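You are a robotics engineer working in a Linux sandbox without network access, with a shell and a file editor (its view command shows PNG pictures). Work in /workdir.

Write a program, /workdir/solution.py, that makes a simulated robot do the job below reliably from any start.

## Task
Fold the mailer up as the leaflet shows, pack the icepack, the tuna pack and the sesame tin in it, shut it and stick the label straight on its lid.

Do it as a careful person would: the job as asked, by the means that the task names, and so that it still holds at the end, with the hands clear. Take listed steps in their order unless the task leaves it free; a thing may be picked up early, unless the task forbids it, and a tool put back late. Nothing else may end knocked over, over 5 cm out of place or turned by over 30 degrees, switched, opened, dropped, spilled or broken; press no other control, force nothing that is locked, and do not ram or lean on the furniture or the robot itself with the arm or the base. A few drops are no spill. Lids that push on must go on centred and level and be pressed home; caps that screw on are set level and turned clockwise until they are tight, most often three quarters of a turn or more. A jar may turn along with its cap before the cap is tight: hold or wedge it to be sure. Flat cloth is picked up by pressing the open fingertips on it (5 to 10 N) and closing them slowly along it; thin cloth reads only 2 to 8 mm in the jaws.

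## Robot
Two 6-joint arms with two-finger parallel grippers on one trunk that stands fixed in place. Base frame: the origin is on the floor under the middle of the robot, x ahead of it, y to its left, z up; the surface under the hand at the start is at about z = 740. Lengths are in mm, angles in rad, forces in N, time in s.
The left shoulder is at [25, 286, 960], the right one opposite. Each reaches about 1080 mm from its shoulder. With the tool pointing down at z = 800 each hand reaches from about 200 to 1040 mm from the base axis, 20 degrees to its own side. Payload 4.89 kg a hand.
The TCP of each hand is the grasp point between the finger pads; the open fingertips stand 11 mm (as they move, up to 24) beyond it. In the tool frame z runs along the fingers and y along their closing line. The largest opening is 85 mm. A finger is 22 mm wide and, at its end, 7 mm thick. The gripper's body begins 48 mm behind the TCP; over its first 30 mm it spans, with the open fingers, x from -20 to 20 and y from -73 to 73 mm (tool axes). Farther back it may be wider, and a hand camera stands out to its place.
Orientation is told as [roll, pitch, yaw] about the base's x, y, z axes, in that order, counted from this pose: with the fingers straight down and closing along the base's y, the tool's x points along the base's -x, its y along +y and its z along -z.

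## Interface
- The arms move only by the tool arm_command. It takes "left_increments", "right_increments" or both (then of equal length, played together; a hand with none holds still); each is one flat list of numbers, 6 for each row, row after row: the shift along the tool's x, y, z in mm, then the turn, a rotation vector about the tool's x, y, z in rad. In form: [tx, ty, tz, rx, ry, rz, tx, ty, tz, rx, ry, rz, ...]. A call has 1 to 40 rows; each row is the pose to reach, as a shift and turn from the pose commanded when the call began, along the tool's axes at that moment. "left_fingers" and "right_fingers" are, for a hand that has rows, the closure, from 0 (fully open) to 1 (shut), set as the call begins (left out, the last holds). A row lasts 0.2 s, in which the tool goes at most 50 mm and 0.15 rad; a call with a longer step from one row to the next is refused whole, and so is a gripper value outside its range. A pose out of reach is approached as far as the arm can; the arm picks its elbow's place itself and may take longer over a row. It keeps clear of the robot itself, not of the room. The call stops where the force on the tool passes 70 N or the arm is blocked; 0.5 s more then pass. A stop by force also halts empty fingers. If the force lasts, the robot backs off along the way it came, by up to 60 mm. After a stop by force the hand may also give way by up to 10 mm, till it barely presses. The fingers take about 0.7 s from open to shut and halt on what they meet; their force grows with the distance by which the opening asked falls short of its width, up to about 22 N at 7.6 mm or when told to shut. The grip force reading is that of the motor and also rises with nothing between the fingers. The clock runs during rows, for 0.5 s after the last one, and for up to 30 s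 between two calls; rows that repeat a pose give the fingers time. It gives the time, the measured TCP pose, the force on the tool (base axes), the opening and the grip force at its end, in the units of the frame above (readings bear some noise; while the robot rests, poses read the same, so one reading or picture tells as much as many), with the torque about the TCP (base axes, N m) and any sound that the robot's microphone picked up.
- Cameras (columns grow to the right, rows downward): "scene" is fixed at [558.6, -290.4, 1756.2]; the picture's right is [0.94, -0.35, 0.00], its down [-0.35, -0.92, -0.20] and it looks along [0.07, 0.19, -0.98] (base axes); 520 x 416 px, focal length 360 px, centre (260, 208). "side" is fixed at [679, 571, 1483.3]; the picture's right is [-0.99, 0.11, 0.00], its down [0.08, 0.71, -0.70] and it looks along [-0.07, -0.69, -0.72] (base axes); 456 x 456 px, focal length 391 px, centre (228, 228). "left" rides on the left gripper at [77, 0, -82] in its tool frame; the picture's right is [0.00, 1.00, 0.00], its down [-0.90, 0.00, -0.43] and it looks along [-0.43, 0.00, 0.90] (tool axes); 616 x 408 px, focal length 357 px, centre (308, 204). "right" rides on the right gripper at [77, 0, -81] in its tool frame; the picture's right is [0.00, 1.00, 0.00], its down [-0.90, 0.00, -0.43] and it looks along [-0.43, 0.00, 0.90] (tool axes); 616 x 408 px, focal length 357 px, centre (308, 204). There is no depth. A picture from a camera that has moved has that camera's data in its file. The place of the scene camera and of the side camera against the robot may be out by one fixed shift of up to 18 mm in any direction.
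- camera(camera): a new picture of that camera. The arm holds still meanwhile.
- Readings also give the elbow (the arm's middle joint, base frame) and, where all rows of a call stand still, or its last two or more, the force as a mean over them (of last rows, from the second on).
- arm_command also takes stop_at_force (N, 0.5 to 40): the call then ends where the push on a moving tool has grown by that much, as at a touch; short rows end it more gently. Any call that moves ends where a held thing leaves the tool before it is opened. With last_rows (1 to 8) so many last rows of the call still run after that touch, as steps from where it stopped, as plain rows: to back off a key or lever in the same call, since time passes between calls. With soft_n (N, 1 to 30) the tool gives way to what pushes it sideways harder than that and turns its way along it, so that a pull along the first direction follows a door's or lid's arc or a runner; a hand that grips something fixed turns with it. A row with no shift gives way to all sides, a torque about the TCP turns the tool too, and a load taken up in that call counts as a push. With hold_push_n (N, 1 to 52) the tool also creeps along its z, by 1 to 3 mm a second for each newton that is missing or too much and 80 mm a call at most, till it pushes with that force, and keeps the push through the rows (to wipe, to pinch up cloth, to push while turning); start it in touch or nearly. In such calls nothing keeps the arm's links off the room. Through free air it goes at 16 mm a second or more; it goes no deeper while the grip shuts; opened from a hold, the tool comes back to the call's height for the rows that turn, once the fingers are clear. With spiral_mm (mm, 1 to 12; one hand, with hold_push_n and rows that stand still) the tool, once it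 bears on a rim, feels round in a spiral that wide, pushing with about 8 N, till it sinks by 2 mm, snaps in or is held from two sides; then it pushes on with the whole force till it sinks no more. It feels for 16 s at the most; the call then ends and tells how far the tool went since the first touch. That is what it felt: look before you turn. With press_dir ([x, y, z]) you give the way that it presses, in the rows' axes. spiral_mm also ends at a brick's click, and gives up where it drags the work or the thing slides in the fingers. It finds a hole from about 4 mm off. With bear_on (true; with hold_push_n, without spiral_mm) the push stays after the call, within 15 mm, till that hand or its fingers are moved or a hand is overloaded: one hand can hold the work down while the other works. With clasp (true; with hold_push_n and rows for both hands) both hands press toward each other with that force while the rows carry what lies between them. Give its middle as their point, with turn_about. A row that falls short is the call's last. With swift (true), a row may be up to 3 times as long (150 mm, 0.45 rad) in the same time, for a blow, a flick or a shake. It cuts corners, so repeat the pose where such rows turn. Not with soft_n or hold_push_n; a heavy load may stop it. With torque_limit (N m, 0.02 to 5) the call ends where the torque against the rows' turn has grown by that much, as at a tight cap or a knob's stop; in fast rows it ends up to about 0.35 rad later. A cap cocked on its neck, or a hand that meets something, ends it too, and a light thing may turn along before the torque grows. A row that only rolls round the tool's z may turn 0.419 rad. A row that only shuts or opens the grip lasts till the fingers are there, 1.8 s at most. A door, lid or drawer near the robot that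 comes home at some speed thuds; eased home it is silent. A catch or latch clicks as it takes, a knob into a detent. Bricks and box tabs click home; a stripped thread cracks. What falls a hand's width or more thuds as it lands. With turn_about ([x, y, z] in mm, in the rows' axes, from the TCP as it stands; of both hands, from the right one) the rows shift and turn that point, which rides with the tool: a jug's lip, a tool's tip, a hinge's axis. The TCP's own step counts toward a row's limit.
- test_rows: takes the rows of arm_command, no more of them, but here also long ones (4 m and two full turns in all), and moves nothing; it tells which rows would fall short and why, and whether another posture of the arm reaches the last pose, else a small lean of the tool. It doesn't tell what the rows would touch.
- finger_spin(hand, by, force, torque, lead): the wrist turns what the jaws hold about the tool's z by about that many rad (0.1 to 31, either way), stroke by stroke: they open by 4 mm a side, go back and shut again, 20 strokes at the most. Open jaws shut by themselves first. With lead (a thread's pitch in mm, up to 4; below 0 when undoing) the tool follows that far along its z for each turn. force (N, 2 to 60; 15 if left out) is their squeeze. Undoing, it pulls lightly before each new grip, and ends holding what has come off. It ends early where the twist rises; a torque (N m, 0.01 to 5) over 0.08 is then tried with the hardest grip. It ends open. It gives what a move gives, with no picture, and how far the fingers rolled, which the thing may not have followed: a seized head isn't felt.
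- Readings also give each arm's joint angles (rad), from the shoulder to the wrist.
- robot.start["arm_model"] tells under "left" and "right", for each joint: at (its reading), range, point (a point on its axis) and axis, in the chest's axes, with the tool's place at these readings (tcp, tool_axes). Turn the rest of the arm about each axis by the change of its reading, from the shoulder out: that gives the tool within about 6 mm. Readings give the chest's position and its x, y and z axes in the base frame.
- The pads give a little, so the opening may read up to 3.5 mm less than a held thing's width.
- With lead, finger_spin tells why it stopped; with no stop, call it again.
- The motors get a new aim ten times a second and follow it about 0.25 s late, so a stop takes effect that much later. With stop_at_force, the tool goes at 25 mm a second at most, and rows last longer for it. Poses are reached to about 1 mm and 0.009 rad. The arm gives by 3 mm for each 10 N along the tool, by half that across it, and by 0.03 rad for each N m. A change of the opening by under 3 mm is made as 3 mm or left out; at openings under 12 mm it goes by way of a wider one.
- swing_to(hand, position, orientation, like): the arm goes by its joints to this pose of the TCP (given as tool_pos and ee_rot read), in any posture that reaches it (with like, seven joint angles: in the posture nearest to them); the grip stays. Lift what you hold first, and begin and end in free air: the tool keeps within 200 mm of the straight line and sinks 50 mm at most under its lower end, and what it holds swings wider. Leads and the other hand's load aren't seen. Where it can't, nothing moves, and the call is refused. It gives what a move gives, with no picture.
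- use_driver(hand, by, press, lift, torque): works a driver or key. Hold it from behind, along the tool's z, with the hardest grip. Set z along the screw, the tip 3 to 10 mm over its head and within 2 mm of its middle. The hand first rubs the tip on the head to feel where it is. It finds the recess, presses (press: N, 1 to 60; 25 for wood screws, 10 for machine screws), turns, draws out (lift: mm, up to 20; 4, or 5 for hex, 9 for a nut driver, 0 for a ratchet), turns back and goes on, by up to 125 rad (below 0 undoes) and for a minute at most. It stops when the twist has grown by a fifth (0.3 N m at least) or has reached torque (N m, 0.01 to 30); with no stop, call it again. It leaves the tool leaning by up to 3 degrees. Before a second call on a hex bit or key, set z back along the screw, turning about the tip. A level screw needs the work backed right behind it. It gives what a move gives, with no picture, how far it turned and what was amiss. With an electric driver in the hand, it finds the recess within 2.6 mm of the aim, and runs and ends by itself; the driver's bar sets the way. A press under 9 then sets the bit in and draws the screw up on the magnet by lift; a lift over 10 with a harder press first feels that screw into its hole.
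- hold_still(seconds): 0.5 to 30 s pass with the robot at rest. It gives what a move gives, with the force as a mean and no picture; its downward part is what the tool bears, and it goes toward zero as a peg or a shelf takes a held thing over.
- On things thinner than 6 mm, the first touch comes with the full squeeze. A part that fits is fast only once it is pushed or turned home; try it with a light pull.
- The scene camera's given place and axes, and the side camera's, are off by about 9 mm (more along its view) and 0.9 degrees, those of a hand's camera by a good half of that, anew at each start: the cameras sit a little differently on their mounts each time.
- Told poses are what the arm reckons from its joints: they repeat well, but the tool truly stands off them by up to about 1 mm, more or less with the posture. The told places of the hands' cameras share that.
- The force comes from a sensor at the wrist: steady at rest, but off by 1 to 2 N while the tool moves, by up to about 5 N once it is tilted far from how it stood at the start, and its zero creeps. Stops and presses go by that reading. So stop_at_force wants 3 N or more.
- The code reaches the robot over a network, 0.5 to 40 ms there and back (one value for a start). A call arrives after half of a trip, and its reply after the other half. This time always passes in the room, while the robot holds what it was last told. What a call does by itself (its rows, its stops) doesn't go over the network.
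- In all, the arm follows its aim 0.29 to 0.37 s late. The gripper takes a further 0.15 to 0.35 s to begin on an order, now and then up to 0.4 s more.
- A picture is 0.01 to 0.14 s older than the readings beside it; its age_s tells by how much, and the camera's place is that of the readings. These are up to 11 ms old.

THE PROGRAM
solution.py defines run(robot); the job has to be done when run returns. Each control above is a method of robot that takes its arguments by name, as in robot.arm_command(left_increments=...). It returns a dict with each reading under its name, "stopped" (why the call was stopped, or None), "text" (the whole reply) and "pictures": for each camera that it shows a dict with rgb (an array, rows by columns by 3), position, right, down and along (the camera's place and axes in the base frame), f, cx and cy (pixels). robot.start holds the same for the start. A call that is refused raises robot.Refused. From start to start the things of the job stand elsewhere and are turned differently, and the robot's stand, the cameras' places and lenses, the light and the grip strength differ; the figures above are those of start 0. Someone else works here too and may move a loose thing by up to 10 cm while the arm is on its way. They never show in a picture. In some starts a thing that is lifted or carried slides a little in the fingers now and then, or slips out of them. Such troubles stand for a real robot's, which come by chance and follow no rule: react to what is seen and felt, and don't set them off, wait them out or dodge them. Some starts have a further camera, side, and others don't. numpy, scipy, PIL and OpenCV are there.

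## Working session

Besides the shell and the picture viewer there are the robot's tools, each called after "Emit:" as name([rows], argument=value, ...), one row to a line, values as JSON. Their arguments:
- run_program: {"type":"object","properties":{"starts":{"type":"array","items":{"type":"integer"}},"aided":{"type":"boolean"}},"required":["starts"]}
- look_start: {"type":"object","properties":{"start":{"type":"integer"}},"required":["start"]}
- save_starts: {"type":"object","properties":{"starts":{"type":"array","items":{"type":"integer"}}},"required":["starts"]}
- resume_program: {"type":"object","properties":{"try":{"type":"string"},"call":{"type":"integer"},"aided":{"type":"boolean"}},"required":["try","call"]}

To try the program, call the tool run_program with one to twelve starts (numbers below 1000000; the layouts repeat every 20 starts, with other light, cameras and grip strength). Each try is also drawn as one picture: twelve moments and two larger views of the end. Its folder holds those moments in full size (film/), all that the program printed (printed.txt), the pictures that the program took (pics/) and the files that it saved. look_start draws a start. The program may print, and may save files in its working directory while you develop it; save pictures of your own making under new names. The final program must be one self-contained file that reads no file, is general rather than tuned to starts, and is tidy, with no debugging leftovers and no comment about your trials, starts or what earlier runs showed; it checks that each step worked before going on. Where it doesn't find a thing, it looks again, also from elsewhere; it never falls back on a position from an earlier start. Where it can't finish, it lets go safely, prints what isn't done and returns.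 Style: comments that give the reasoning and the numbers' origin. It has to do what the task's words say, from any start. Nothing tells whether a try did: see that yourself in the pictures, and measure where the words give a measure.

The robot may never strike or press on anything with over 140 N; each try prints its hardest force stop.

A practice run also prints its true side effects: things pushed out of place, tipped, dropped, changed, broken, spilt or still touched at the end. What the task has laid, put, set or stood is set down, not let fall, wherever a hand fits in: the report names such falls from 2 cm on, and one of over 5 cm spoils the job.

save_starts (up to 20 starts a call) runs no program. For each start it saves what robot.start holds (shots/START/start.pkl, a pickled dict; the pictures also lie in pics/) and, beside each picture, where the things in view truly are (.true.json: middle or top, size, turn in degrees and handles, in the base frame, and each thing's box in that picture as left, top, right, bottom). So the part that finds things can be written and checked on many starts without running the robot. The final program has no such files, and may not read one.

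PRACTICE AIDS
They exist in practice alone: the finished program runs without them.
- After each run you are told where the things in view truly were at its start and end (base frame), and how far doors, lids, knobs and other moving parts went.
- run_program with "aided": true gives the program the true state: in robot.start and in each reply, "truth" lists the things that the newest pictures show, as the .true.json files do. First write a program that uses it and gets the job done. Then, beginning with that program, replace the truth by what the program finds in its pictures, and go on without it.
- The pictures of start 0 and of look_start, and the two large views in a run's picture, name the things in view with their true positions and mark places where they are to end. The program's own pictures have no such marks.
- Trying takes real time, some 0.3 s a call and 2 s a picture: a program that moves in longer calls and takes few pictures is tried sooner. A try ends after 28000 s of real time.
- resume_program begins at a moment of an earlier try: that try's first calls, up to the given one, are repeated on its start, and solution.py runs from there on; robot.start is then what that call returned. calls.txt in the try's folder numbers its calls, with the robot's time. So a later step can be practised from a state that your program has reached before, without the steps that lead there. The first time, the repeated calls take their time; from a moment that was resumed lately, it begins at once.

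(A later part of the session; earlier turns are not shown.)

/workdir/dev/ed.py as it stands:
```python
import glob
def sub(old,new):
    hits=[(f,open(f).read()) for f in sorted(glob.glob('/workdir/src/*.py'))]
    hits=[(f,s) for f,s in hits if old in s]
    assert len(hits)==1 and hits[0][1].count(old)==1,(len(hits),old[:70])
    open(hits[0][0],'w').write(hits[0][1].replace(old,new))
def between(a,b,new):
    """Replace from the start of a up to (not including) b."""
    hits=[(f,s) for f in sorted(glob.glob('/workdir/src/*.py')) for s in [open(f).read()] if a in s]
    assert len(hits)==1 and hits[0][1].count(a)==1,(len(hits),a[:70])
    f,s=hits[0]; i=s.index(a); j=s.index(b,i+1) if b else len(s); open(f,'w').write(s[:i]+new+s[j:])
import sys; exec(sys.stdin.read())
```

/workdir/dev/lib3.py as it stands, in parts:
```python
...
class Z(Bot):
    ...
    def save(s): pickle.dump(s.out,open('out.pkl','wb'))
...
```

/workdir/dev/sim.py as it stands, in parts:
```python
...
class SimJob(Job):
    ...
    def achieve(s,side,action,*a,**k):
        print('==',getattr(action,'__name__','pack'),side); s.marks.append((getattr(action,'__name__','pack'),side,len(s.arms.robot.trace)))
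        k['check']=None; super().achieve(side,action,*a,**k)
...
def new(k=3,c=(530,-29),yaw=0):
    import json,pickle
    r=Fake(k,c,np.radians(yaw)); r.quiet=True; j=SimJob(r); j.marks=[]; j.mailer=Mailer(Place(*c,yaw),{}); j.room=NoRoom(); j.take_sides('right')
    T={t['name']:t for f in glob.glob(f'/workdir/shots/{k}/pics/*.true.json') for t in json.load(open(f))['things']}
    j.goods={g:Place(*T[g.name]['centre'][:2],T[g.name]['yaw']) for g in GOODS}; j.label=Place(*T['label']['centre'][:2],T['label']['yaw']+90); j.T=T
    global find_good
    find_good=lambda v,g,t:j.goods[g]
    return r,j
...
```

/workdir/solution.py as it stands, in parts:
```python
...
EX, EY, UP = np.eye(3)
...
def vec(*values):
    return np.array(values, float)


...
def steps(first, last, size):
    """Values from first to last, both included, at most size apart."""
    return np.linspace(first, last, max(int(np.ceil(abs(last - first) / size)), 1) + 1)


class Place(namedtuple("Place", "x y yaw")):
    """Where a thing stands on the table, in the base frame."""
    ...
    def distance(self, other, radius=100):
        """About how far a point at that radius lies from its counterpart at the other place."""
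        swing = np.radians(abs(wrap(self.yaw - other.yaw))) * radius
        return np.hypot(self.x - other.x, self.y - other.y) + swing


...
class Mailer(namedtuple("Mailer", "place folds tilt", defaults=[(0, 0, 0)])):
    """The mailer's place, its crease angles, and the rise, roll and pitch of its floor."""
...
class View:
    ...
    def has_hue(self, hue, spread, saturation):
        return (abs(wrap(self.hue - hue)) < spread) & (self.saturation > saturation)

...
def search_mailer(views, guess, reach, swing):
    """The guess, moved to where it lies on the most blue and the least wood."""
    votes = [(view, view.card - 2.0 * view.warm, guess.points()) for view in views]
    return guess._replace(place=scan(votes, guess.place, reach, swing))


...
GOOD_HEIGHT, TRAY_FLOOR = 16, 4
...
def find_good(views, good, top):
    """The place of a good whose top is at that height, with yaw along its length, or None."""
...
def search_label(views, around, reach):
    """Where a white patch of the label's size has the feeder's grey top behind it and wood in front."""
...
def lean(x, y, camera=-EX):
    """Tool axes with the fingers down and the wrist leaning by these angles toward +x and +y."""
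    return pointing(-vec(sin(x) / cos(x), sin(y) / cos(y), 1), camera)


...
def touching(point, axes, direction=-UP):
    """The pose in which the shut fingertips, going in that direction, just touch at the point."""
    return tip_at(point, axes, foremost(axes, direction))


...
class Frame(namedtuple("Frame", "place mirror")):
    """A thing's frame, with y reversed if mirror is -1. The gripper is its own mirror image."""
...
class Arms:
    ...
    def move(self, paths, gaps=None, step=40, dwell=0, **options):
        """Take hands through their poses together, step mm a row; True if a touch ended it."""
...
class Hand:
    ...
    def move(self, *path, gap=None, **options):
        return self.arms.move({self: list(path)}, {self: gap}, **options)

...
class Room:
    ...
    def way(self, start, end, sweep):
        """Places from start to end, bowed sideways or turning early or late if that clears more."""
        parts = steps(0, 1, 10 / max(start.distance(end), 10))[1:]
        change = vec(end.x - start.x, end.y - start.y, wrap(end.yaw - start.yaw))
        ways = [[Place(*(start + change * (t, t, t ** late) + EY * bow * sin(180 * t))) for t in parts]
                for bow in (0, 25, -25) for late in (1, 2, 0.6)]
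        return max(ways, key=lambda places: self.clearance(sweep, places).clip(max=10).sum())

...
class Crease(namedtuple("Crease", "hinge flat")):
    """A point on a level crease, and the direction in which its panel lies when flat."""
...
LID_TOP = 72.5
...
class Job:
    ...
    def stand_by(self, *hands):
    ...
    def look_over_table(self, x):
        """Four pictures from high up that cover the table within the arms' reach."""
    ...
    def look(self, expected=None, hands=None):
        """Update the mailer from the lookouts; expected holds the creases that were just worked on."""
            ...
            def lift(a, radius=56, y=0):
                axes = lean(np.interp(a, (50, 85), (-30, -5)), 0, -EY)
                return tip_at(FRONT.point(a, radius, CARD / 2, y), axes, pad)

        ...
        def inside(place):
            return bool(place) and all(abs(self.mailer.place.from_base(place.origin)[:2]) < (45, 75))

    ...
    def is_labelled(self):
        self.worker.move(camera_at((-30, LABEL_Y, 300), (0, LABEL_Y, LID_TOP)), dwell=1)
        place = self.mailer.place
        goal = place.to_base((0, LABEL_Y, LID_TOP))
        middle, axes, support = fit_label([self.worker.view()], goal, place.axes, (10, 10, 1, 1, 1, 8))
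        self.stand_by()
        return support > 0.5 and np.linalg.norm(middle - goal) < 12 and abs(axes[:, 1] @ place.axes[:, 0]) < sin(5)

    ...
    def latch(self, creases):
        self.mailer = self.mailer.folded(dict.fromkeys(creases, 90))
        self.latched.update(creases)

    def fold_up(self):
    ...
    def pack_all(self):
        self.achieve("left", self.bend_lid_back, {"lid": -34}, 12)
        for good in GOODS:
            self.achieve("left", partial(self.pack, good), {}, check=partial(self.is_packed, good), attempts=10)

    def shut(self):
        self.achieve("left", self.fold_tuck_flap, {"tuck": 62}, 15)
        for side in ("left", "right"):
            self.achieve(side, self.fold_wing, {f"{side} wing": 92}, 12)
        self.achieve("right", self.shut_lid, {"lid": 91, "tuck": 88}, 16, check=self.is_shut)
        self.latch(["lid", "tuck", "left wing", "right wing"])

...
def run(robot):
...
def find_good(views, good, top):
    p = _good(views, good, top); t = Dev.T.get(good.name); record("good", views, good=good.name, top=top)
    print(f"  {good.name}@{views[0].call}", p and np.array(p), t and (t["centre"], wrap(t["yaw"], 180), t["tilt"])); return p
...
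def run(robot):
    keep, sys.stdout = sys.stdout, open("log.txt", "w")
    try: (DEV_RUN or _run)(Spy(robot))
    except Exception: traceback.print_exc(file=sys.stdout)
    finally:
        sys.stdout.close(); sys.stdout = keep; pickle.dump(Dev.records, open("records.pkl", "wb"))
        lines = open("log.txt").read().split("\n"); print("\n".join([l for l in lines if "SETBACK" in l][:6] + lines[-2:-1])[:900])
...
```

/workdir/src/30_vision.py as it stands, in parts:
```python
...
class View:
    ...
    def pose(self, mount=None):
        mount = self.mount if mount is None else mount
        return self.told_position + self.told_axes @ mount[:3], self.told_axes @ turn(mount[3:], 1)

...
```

```bash
cd /workdir; grep -H SETBACK runs/05[5-9]*/log.txt runs/060*/log.txt | cut -c1-140; python3 - <<'EOF'
import glob,re,numpy as np
for d in sorted(glob.glob('runs/05[5789]*')+glob.glob('runs/060*')):
    try: L=open(d+'/log.txt').read().split('\n')
    except: continue
    out=[]
    for g in ('icepack','tuna pack','sesame tin'):
        P=[]
        for l in L:
            m=re.match(rf'\s+{g}@(\d+) \[\s*([-\d.]+)\s+([-\d.]+)',l)
            if m: P.append((int(m[1]),float(m[2]),float(m[3])))
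        P=P[:-1]
        for a,b in zip(P,P[1:]):
            if np.hypot(a[1]-b[1],a[2]-b[2])>15: out.append(f'{g} {a}->{b}')
    M=[]
    for l in L:
        m=re.match(r'\s+(map_table|calibrate|look)@(\d+).*?\[\s*([-\d.]+)\s+([-\d.]+)\s+([-\d.]+)\]',l)
        if m: M.append(m.groups())
    mv=[float(re.search(r'moved ([\d.]+)',l)[1]) for l in L if 'check_unmoved@' in l]
    print(d,'max unmoved',max(mv,default=0),out)
EOF
```

```text
runs/055_start25/log.txt:  !! SETBACK the sesame tin isn't in the fingers
runs/055_start25/log.txt:  !! SETBACK the sesame tin isn't in the fingers
runs/055_start25/log.txt:  !! SETBACK the sesame tin isn't in the fingers
runs/055_start25/log.txt:  !! SETBACK the sesame tin was not found
runs/055_start25/log.txt:  !! SETBACK the sesame tin was not found
runs/055_start25/log.txt:  !! SETBACK the sesame tin was not found
runs/055_start25/log.txt:  !! SETBACK the sesame tin was not found
runs/056_start25/log.txt:  !! SETBACK the fingers missed the sesame tin
runs/056_start25/log.txt:  !! SETBACK the sesame tin slipped out of the fingers
runs/057_start27/log.txt:  !! SETBACK the pictures of the blank don't agree
runs/057_start27/log.txt:  !! SETBACK the pictures of the blank don't agree
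runs/057_start27/log.txt:  !! SETBACK the pictures of the blank don't agree
runs/057_start27/log.txt:  !! SETBACK the pictures of the blank don't agree
runs/057_start27/log.txt:  !! SETBACK the pictures of the blank don't agree
runs/057_start27/log.txt:  !! SETBACK the pictures of the blank don't agree
runs/058_start27/log.txt:  !! SETBACK the icepack slipped out of the fingers
runs/058_start33/log.txt:  !! SETBACK the left hand fell short of its pose
runs/058_start33/log.txt:  !! SETBACK the left hand fell short of its pose
runs/058_start33/log.txt:  !! SETBACK the left hand fell short of its pose
runs/059_start215/log.txt:  !! SETBACK the tuna pack slipped out of the fingers
runs/060_start212/log.txt:  !! SETBACK the tuna pack slipped out of the fingers
runs/055_start20 max unmoved 8.2 ['icepack (16, 584.4, 213.9)->(233, 594.7, 300.8)', 'tuna pack (16, 740.3, 261.2)->(265, 759.7, 289.4)', 'sesame tin (16, 664.9, 237.1)->(306, 680.1, 297.8)']
runs/055_start21 max unmoved 2.1 ['tuna pack (16, 680.2, 330.4)->(16, 685.9, 344.8)']
runs/055_start24 max unmoved 5.2 []
runs/055_start25 max unmoved 3.1 ['sesame tin (298, 715.8, 374.7)->(320, 681.8, 416.9)']
runs/057_start26 max unmoved 10.6 []
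runs/057_start27 max unmoved 1.4 []
runs/057_start28 max unmoved 13.8 []
runs/057_start30 max unmoved 6.0 []
runs/057_start31 max unmoved 3.8 ['icepack (3, 757.7, 286.9)->(3, 785.5, 272.4)', 'icepack (3, 785.5, 272.4)->(22, 756.8, 287.6)', 'icepack (22, 756.8, 287.6)->(22, 786.1, 272.1)', 'sesame tin (306, 821.2, 350.2)->(308, 809.5, 303.1)', 'sesame tin (308, 809.5, 303.1)->(311, 808.4, 284.7)']
runs/057_start40 max unmoved 14.0 []
runs/058_start27 max unmoved 4.5 ['icepack (240, 720.9, 342.7)->(265, 508.3, 173.1)']
runs/058_start33 max unmoved 11.8 ['icepack (4, 776.2, 299.1)->(22, 763.2, 285.0)', 'icepack (22, 763.2, 285.0)->(22, 774.6, 299.0)', 'tuna pack (4, 941.2, 308.0)->(22, 929.9, 296.6)', 'tuna pack (22, 929.9, 296.6)->(40, 941.1, 308.6)']
runs/058_start34 max unmoved 2.7 []
runs/058_start36 max unmoved 3.9 []
runs/058_start39 max unmoved 11.9 ['sesame tin (310, 673.8, 337.2)->(312, 623.9, 374.7)']
runs/058_start58 max unmoved 4.5 ['sesame tin (276, 737.7, 355.0)->(278, 721.4, 423.2)']
runs/059_start200 max unmoved 9.1 []
runs/059_start209 max unmoved 4.8 []
runs/059_start213 max unmoved 4.7 ['sesame tin (323, 858.9, 302.2)->(325, 796.4, 312.8)']
runs/059_start215 max unmoved 8.3 []
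runs/060_start202 max unmoved 5.0 []
runs/060_start204 max unmoved 1.9 []
runs/060_start208 max unmoved 5.2 []
runs/060_start212 max unmoved 7.4 ['tuna pack (289, 681.5, 527.5)->(314, 625.1, 77.5)']
runs/060_start217 max unmoved 7.8 []
runs/060_start219 max unmoved 4.9 []
```

```bash
cd /workdir; ls runs/059_start213/pics | tail -16; grep -n -A14 "== stick_label" runs/059_start213/log.txt | cut -c1-150
```

```text
507_right.json
507_right.png
509_right.json
509_right.png
511_right.json
511_right.png
518_left.json
518_left.png
520_left.json
520_left.png
536_right.json
536_right.png
537_left.json
537_left.png
539_right.json
539_right.png
467:== stick_label right call 451 t 879.7
468-   452 look_at_label:1573 t883 |r [0 -45 185] F[0 1 1] g0.0
469-  label@453 [ 850.  -342.7  817. ] shift[-2.7  4.6  0. ] yaw 33.0 support 0.27 None
470-   454 look_over_table:916 t887 |l [531 420 419] F[0 0 0] g0.0 |r [531 -100 420] F[0 0 0] g0.0
471-   457 look_over_table:916 t889 |l [531 180 420] F[0 1 1] g0.0 |r [531 -340 419] F[0 1 0] g0.0
472-   460 look_at_label:1573 t894 |r [0 -45 185] F[1 1 1] g0.0
473-  label@461 [ 849.8 -343.   817.1] shift[-3.2  4.9  0.1] yaw 33.6 support 0.62 None
474-   462 look_at_label:1573 t896 |r [0 -45 186] F[1 1 0] g0.0
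475-  label@463 [ 849.6 -342.8  817.4] shift[-0.   0.3  0.4] yaw 33.6 support 0.97 None
476-   464 peel_label:1595 t899 |r [-36 0 75] F[2 0 0] g15.9
477-   465 peel_label:1596 t902 |r [-12 1 83] F[2 0 0] g15.9
478-   466 peel_label:1597 t903 |r [-15 0 82] F[2 0 0] g0.4
479-   467 peel_label:1598 t906 |r [-31 0 165] F[2 0 0] g0.4
480-   468 stick_label:1608 t909 |r [-6 -170 168] F[1 0 0] g0.4
481-   469 stand_by:904 t911 |l [-56 150 280] F[1 -1 4] g0.0
```

```bash
cd /workdir; python3 - <<'EOF'
from PIL import Image
import glob
fs=sorted(glob.glob('runs/059_start213/pics/*_right.png'))[-7:]
print(fs)
W=Image.new('RGB',(616*2,408*2))
for i,f in enumerate([fs[0],fs[1],fs[3],fs[4]]): W.paste(Image.open(f),(616*(i%2),408*(i//2)))
W.save('tmp/o.png')
EOF
cat dev/rec.py
```

```text
['runs/059_start213/pics/500_right.png', 'runs/059_start213/pics/503_right.png', 'runs/059_start213/pics/507_right.png', 'runs/059_start213/pics/509_right.png', 'runs/059_start213/pics/511_right.png', 'runs/059_start213/pics/536_right.png', 'runs/059_start213/pics/539_right.png']
"""Offline replay of recorded looks."""
import sys,glob,json,pickle,time
exec(''.join(open(f).read() for f in sorted(glob.glob('/workdir/src/*.py'))))
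np.set_printoptions(suppress=True,linewidth=200,precision=1)
TRUE_NAME = {"front": "front wall", "back": "back wall", "lid": "lid", "tuck": "tuck flap"}
for _s in ("left", "right"):
    for _m, _n in (("front ear", "front ear"), ("back ear", "back ear"), ("outer", "outer wall"), ("top", "wall top"), ("inner", "inner wall"), ("wing", "lid wing")):
        TRUE_NAME[f"{_s} {_m}"] = f"{_s} {_n}"
def short(n): return n if " " not in n else "".join(w[0] for w in n.split())
def rundir(r): return glob.glob(f'/workdir/runs/{r}*')[0]
def records(r): return [dict(x,run=rundir(r)) for x in pickle.load(open(rundir(r)+'/records.pkl','rb'))]
import functools
@functools.cache
def gains(d,cam):
    for f in sorted(glob.glob(f'{d}/pics/*_{cam}.png'))[1:]:
        p=json.load(open(f[:-4]+'.json')); p['rgb']=cv2.imread(f)[...,::-1]; g=View(cam,p,np.zeros(6)).white_balance()
        if g is not None: return g
def load(d,call,cam,mount):
    fs=sorted((f for f in glob.glob(f'{d}/pics/*.png') if '/000_' not in f),key=lambda f:int(f.split('/')[-1].split('_')[0]))
    L=[l.split() for l in open(d+'/calls.txt') if l[0].isdigit()]; cams=[int(l[0]) for l in L if l[-1]=='camera'][-len(fs):]
    mine={v[0] for x in pickle.load(open(d+'/records.pkl','rb')) for v in x['views']}; allc=[int(l[0]) for l in L if l[-1]=='camera']
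    off=max(o for o in range(0,int(L[-1][0])) if all(c+o in allc for c in mine)) if 'survey@' not in open(d+'/log.txt').read() else 0
    f=fs[cams.index(call+off)][:-4]; assert f.endswith(cam); p=json.load(open(f+'.json')); p['rgb']=cv2.imread(f+'.png')[...,::-1]
    return View(cam,p,mount.copy(),gains(d,cam))
def views(rec): return [load(rec['run'],*v) for v in rec['views']]
def mk(t): return Mailer(Place(*t[0]),t[1],t[2])
def true(rec):
    T=rec['truth']; t=T['mailer']
    return Mailer(Place(*t["centre"][:2], wrap(t["yaw"] + 90)), {n: T["mailer " + tn]["now"] for n, tn in TRUE_NAME.items() if "mailer " + tn in T})
def cmp(m,t): return f"err{np.subtract(m.place, t.place)} " + " ".join(f"{short(n)}={m.folds.get(n, 0):.0f}({a:.0f})" for n, a in t.folds.items() if abs(m.folds.get(n, 0) - a) > 3)
def overlay(v,m,marks=True):
    im=np.uint8(v.rgb[...,::-1]).copy()
    if m is None: return im
    fr=m.frames(); mask=v.silhouette(fr)
    if marks:
        im[v.card>cv2.dilate(mask,square(3))]=(255,0,255); im[(v.warm&cv2.erode(mask,square(3)))>0]=(0,255,0)
    for n,(a,s) in fr.items():
        c=np.array([(x,y,CARD/2) for x,y in PANELS[n].outline])@a.T+s; cv2.polylines(im,[np.int32(v.project(c)*16)],True,(0,255,255),1,cv2.LINE_AA,4)
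    return im
def sheet(ims,cols=2,out='/workdir/tmp/o.png',scale=1):
    ims=list(ims)+[np.zeros_like(ims[0])]*(-len(ims)%cols)
    cv2.imwrite(out,cv2.resize(np.vstack([np.hstack(ims[i:i+cols]) for i in range(0,len(ims),cols)]),None,fx=scale,fy=scale,interpolation=cv2.INTER_AREA))
class J(Job):
    def __init__(s,m): s.mailer=m
exec(sys.stdin.read())
```

View /workdir/tmp/o.png

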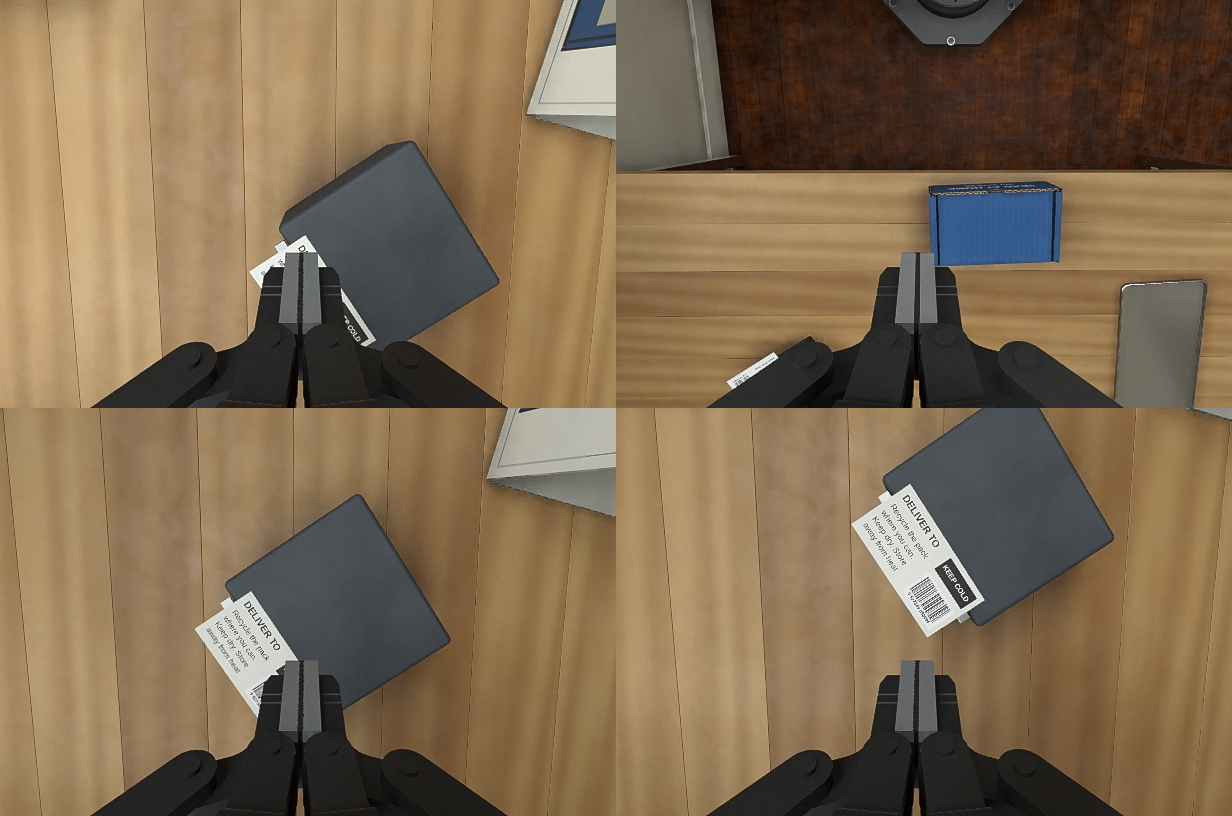

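```bash
cd /workdir; cp -r src tmp/src_060; python3 dev/ed.py <<'EOF'
sub('''        for attempt in range(4):
            known = self.label
''','''        for attempt in range(5):
            known = self.label
''')
sub('''            if support < 0.5:
                self.label = search_label(self.look_over_table(480 + 40 * attempt), Place(700, 0, 0), 620)
            elif self.label.distance(known, 0) < 30:
                self.arms.frame = Frame(self.label, 1)
                return
''','''            centred = self.label.distance(known, 0) < 30
            if centred and support > 0.5:
                self.arms.frame = Frame(self.label, 1)
                return
            # Off centre, the fingers may hide most of it; then a look from above its new place will do.
            if centred or support < 0.15:
                self.label = search_label(self.look_over_table(480 + 30 * attempt), *WHOLE_TABLE)
''')
sub('''        self.label = search_label(views, Place(700, 0, 0), 620)
''','''        self.label = search_label(views, *WHOLE_TABLE)
''')
sub('''        rough = search_mailer(views, Mailer(Place(630, 0, 0), {}), 300, 180)
''','''        # The blank is sought, turned any way, within 300 mm of where both arms reach best.
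        rough = search_mailer(views, Mailer(Place(630, 0, 0), {}), 300, 180)
''')
sub('''            self.goods[good] = place = find_good(self.look_over_table(520), good, TRAY_FLOOR + GOOD_HEIGHT)
            self.look()
        return inside(place)
''','''            self.goods[good] = place = self.search_good(good)
            self.look()
        return inside(place)

    def search_good(self, good):
        """Look the table over, from up to three distances, since the fingers hide part of each picture."""
        for x in (520, 440, 600):
            place = find_good(self.look_over_table(x), good, TRAY_FLOOR + GOOD_HEIGHT)
            if place:
                return place
        return None
''')
sub('''BACK = Crease(vec(51.5, 0, 1.5), EX)
''','''# These follow from the blank's outline, with each crease in the middle of the 3 mm card.
BACK = Crease(vec(51.5, 0, 1.5), EX)
''')
sub('''CARRYING_HEIGHT = 50
LABEL_Y = -20
LABEL_DIP, LABEL_BITE = 40, 7
''','''# High enough for a good to pass over the others in their tray.
CARRYING_HEIGHT = 50
# The leaflet's view from above has the label 20 mm to the right of the lid's middle.
LABEL_Y = -20
# The fingers take 7 mm of the label's edge, and dip so steeply that the gripper clears the table.
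LABEL_DIP, LABEL_BITE = 40, 7
''')
sub('''OTHER = {"left": "right", "right": "left"}
''','''# The middle and the half width of a square that holds all that the arms can reach.
WHOLE_TABLE = Place(700, 0, 0), 620
OTHER = {"left": "right", "right": "left"}
''')
sub('''FULL_GAP = 85.0
SHUT_TIP = vec(0, 0, 24)
''','''# From the gripper's data: its widest opening, the end of its shut fingers, and its camera's place and tilt.
FULL_GAP = 85.0
SHUT_TIP = vec(0, 0, 24)
''')
sub('''LABEL_OUTLINE = [(-23, -45), (23, -45), (23, 45), (-23, 45)]
FEEDER_HEIGHT = 75
''','''# The label is 46 by 90 mm and lies level on its feeder, with x pointing into the feeder.
LABEL_OUTLINE = [(-23, -45), (23, -45), (23, 45), (-23, 45)]
FEEDER_HEIGHT = 75
''')
sub('''        best = np.inf, guess
        for search in (lambda: guess''','''        best = np.inf, guess
        # Ever wider searches: as expected, with these creases elsewhere, moved, both, and with any crease elsewhere.
        for search in (lambda: guess''')
sub('''            if best[0] < 0.008:
                break
''','''            # A true fit leaves under 1 % of the silhouette amiss.
            if best[0] < 0.008:
                break
''')
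sub('''        self.card = self.has_hue(220, 16, 0.3)
''','''        # The card is blue (hue 220), and the wood's hue is near 33.
        self.card = self.has_hue(220, 16, 0.3)
''')
sub('''        """Do a step, with that side's hand as the worker, until the cameras show its effect."""
''','''        """Do a step, with that side's hand as the worker, until the cameras show its effect.

        folds are the crease angles to reach, within slack; also are those that change by the way.
        """
''')
sub('''    def fold_up(self):
        first''','''    def fold_up(self):
        """In the leaflet's order: both long walls, the four ears, the right side wall, the left one."""
        first''')
sub('''    def pack_all(self):
''','''    def pack_all(self):
        """A good may slip or be moved more than once, so each gets many attempts."""
''')
sub('''    def shut(self):
''','''    def shut(self):
        """In the leaflet's order: flap and wings, then the lid."""
''')
sub('''    def is_labelled(self):
''','''    def is_labelled(self):
        """Seen from above: on the lid within 12 mm of its place, and straight within 5 degrees."""
''')
sub('''def run(robot):
''','''def run(robot):
    """Do the stages in turn; if one can't be finished, let go and say what is left."""
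''')
EOF
dev/build final; awk 'length>120{print FILENAME": "FNR": "length}' solution.py; python3 -m pyflakes solution.py 2>&1 | head; python3 - <<'EOF'
import re,ast
s=open('/workdir/solution.py').read()
t=ast.parse(s)
names=set()
for n in ast.walk(t):
    if isinstance(n,(ast.FunctionDef,ast.ClassDef)): names.add(n.name)
    if isinstance(n,ast.Name) and isinstance(n.ctx,ast.Store): names.add(n.id)
    if isinstance(n,ast.Attribute) and isinstance(n.ctx,ast.Store): names.add(n.attr)
    if isinstance(n,ast.arg): names.add(n.arg)
    if isinstance(n,ast.alias): names.add(n.asname or n.name)
print([n for n in names if len(re.findall(r'\b'+re.escape(n)+r'\b',s))<2])
print(len(s.split('\n')), len(s))
EOF
grep -n -i -E "trial|start [0-9]|earlier|debug|todo|\bopen\(|pickle|truth" solution.py
```

```text
loads
solution.py: 1215: 122
solution.py: 1667: 123
solution.py: 1725: 122
solution.py: 1731: 125
python3.13: No module named pyflakes
['run']
1764 88830
349:        mailer, trial_mounts = unpack(v)
355:            errors.append(np.sum((view.project(placed, trial_mounts.get(view.camera)) - seen) * normals, axis=1))
```

```bash
cd /workdir; sed -i 's/trial_mounts/varied_mounts/g' src/30_vision.py; python3 dev/ed.py <<'EOF'
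sub('''            rise = [lift(a, np.interp(a, (10, 40), (60, 56)), np.interp(a, (30, 80), (30, 0))) for a in steps(10, 108, 7)]
''','''            rise = [lift(a, np.interp(a, (10, 40), (60, 56)), np.interp(a, (30, 80), (30, 0)))
                    for a in steps(10, 108, 7)]
''')
sub('''        self.holder.move(*(touching((x, y, LID_TOP + z), lean(0, 0, EY)) for x, y in spots for z in (7, -4, -4, -4, 7, 7)))
''','''        dab = (7, -4, -4, -4, 7, 7)
        self.holder.move(*(touching((x, y, LID_TOP + z), lean(0, 0, EY)) for x, y in spots for z in dab))
''')
sub('''        self.achieve(first, self.fold_front_wall, {"front": 85}, 12, also={"left front ear": -11, "right front ear": -11})
''','''        self.achieve(first, self.fold_front_wall, {"front": 85}, 12,
                     also={"left front ear": -11, "right front ear": -11})
''')
sub('''            self.latch(["front", "back"] + [f"{side} {part}" for part in ("front ear", "back ear", "outer", "top", "inner")])
''','''            parts = ("front ear", "back ear", "outer", "top", "inner")
            self.latch(["front", "back"] + [f"{side} {part}" for part in parts])
''')
EOF
dev/build final; awk 'length>120{print FILENAME": "FNR": "length}' solution.py
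python3 dev/sim.py <<'EOF' 2>&1 | tail -30
r,j=new(3,(530,-29),0)
j.stand_by()
for x in (520,440,600,480,510,540,570):
    print('x',x); j.look_over_table(x); print([h.pose.position.round() for h in j.arms.hands.values()])
    j.stand_by()
EOF
diff <(cat tmp/src_060/*.py) solution.py | grep -v '^[<>] *#' | head -120
```

```text
loads
x 520
[array([577., 180., 443.]), array([ 577., -340.,  443.])]
x 440
[array([497., 180., 443.]), array([ 497., -340.,  443.])]
x 600
[array([657., 180., 443.]), array([ 657., -340.,  443.])]
x 480
[array([537., 180., 443.]), array([ 537., -340.,  443.])]
x 510
[array([567., 180., 443.]), array([ 567., -340.,  443.])]
x 540
[array([597., 180., 443.]), array([ 597., -340.,  443.])]
x 570
[array([627., 180., 443.]), array([ 627., -340.,  443.])]
213a214
348c349
<         mailer, trial_mounts = unpack(v)
---
>         mailer, varied_mounts = unpack(v)
354c355
<             errors.append(np.sum((view.project(placed, trial_mounts.get(view.camera)) - seen) * normals, axis=1))
---
>             errors.append(np.sum((view.project(placed, varied_mounts.get(view.camera)) - seen) * normals, axis=1))
406a408
486a489
852a856
857a862
858a864
859a866
861a869,870
> WHOLE_TABLE = Place(700, 0, 0), 620
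922a932
927c937
<         self.label = search_label(views, Place(700, 0, 0), 620)
---
>         self.label = search_label(views, *WHOLE_TABLE)
949a960
962a974
1203c1215,1216
<             rise = [lift(a, np.interp(a, (10, 40), (60, 56)), np.interp(a, (30, 80), (30, 0))) for a in steps(10, 108, 7)]
---
>             rise = [lift(a, np.interp(a, (10, 40), (60, 56)), np.interp(a, (30, 80), (30, 0)))
>                     for a in steps(10, 108, 7)]
1431c1444
<             self.goods[good] = place = find_good(self.look_over_table(520), good, TRAY_FLOOR + GOOD_HEIGHT)
---
>             self.goods[good] = place = self.search_good(good)
1434a1448,1455
>     def search_good(self, good):
>         """Look the table over, from up to three distances, since the fingers hide part of each picture."""
>         for x in (520, 440, 600):
>             place = find_good(self.look_over_table(x), good, TRAY_FLOOR + GOOD_HEIGHT)
>             if place:
>                 return place
>         return None
> 
1570c1591
<         for attempt in range(4):
---
>         for attempt in range(5):
1579,1581c1600,1601
<             if support < 0.5:
<                 self.label = search_label(self.look_over_table(480 + 40 * attempt), Place(700, 0, 0), 620)
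<             elif self.label.distance(known, 0) < 30:
---
>             centred = self.label.distance(known, 0) < 30
>             if centred and support > 0.5:
1583a1604,1606
>             if centred or support < 0.15:
>                 self.label = search_label(self.look_over_table(480 + 30 * attempt), *WHOLE_TABLE)
1645c1668,1669
<         self.holder.move(*(touching((x, y, LID_TOP + z), lean(0, 0, EY)) for x, y in spots for z in (7, -4, -4, -4, 7, 7)))
---
>         dab = (7, -4, -4, -4, 7, 7)
>         self.holder.move(*(touching((x, y, LID_TOP + z), lean(0, 0, EY)) for x, y in spots for z in dab))
1648a1673
>         """Seen from above: on the lid within 12 mm of its place, and straight within 5 degrees."""
1672c1697,1700
<         """Do a step, with that side's hand as the worker, until the cameras show its effect."""
---
>         """Do a step, with that side's hand as the worker, until the cameras show its effect.
> 
>         folds are the crease angles to reach, within slack; also are those that change by the way.
>         """
1692a1721
>         """In the leaflet's order: both long walls, the four ears, the right side wall, the left one."""
1698c1727,1728
<         self.achieve(first, self.fold_front_wall, {"front": 85}, 12, also={"left front ear": -11, "right front ear": -11})
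---
>         self.achieve(first, self.fold_front_wall, {"front": 85}, 12,
>                      also={"left front ear": -11, "right front ear": -11})
1704c1734,1735
<             self.latch(["front", "back"] + [f"{side} {part}" for part in ("front ear", "back ear", "outer", "top", "inner")])
---
>             parts = ("front ear", "back ear", "outer", "top", "inner")
>             self.latch(["front", "back"] + [f"{side} {part}" for part in parts])
1706a1738
>         """A good may slip or be moved more than once, so each gets many attempts."""
1711a1744
>         """In the leaflet's order: flap and wings, then the lid."""
1722a1756
>     """Do the stages in turn; if one can't be finished, let go and say what is left."""
```

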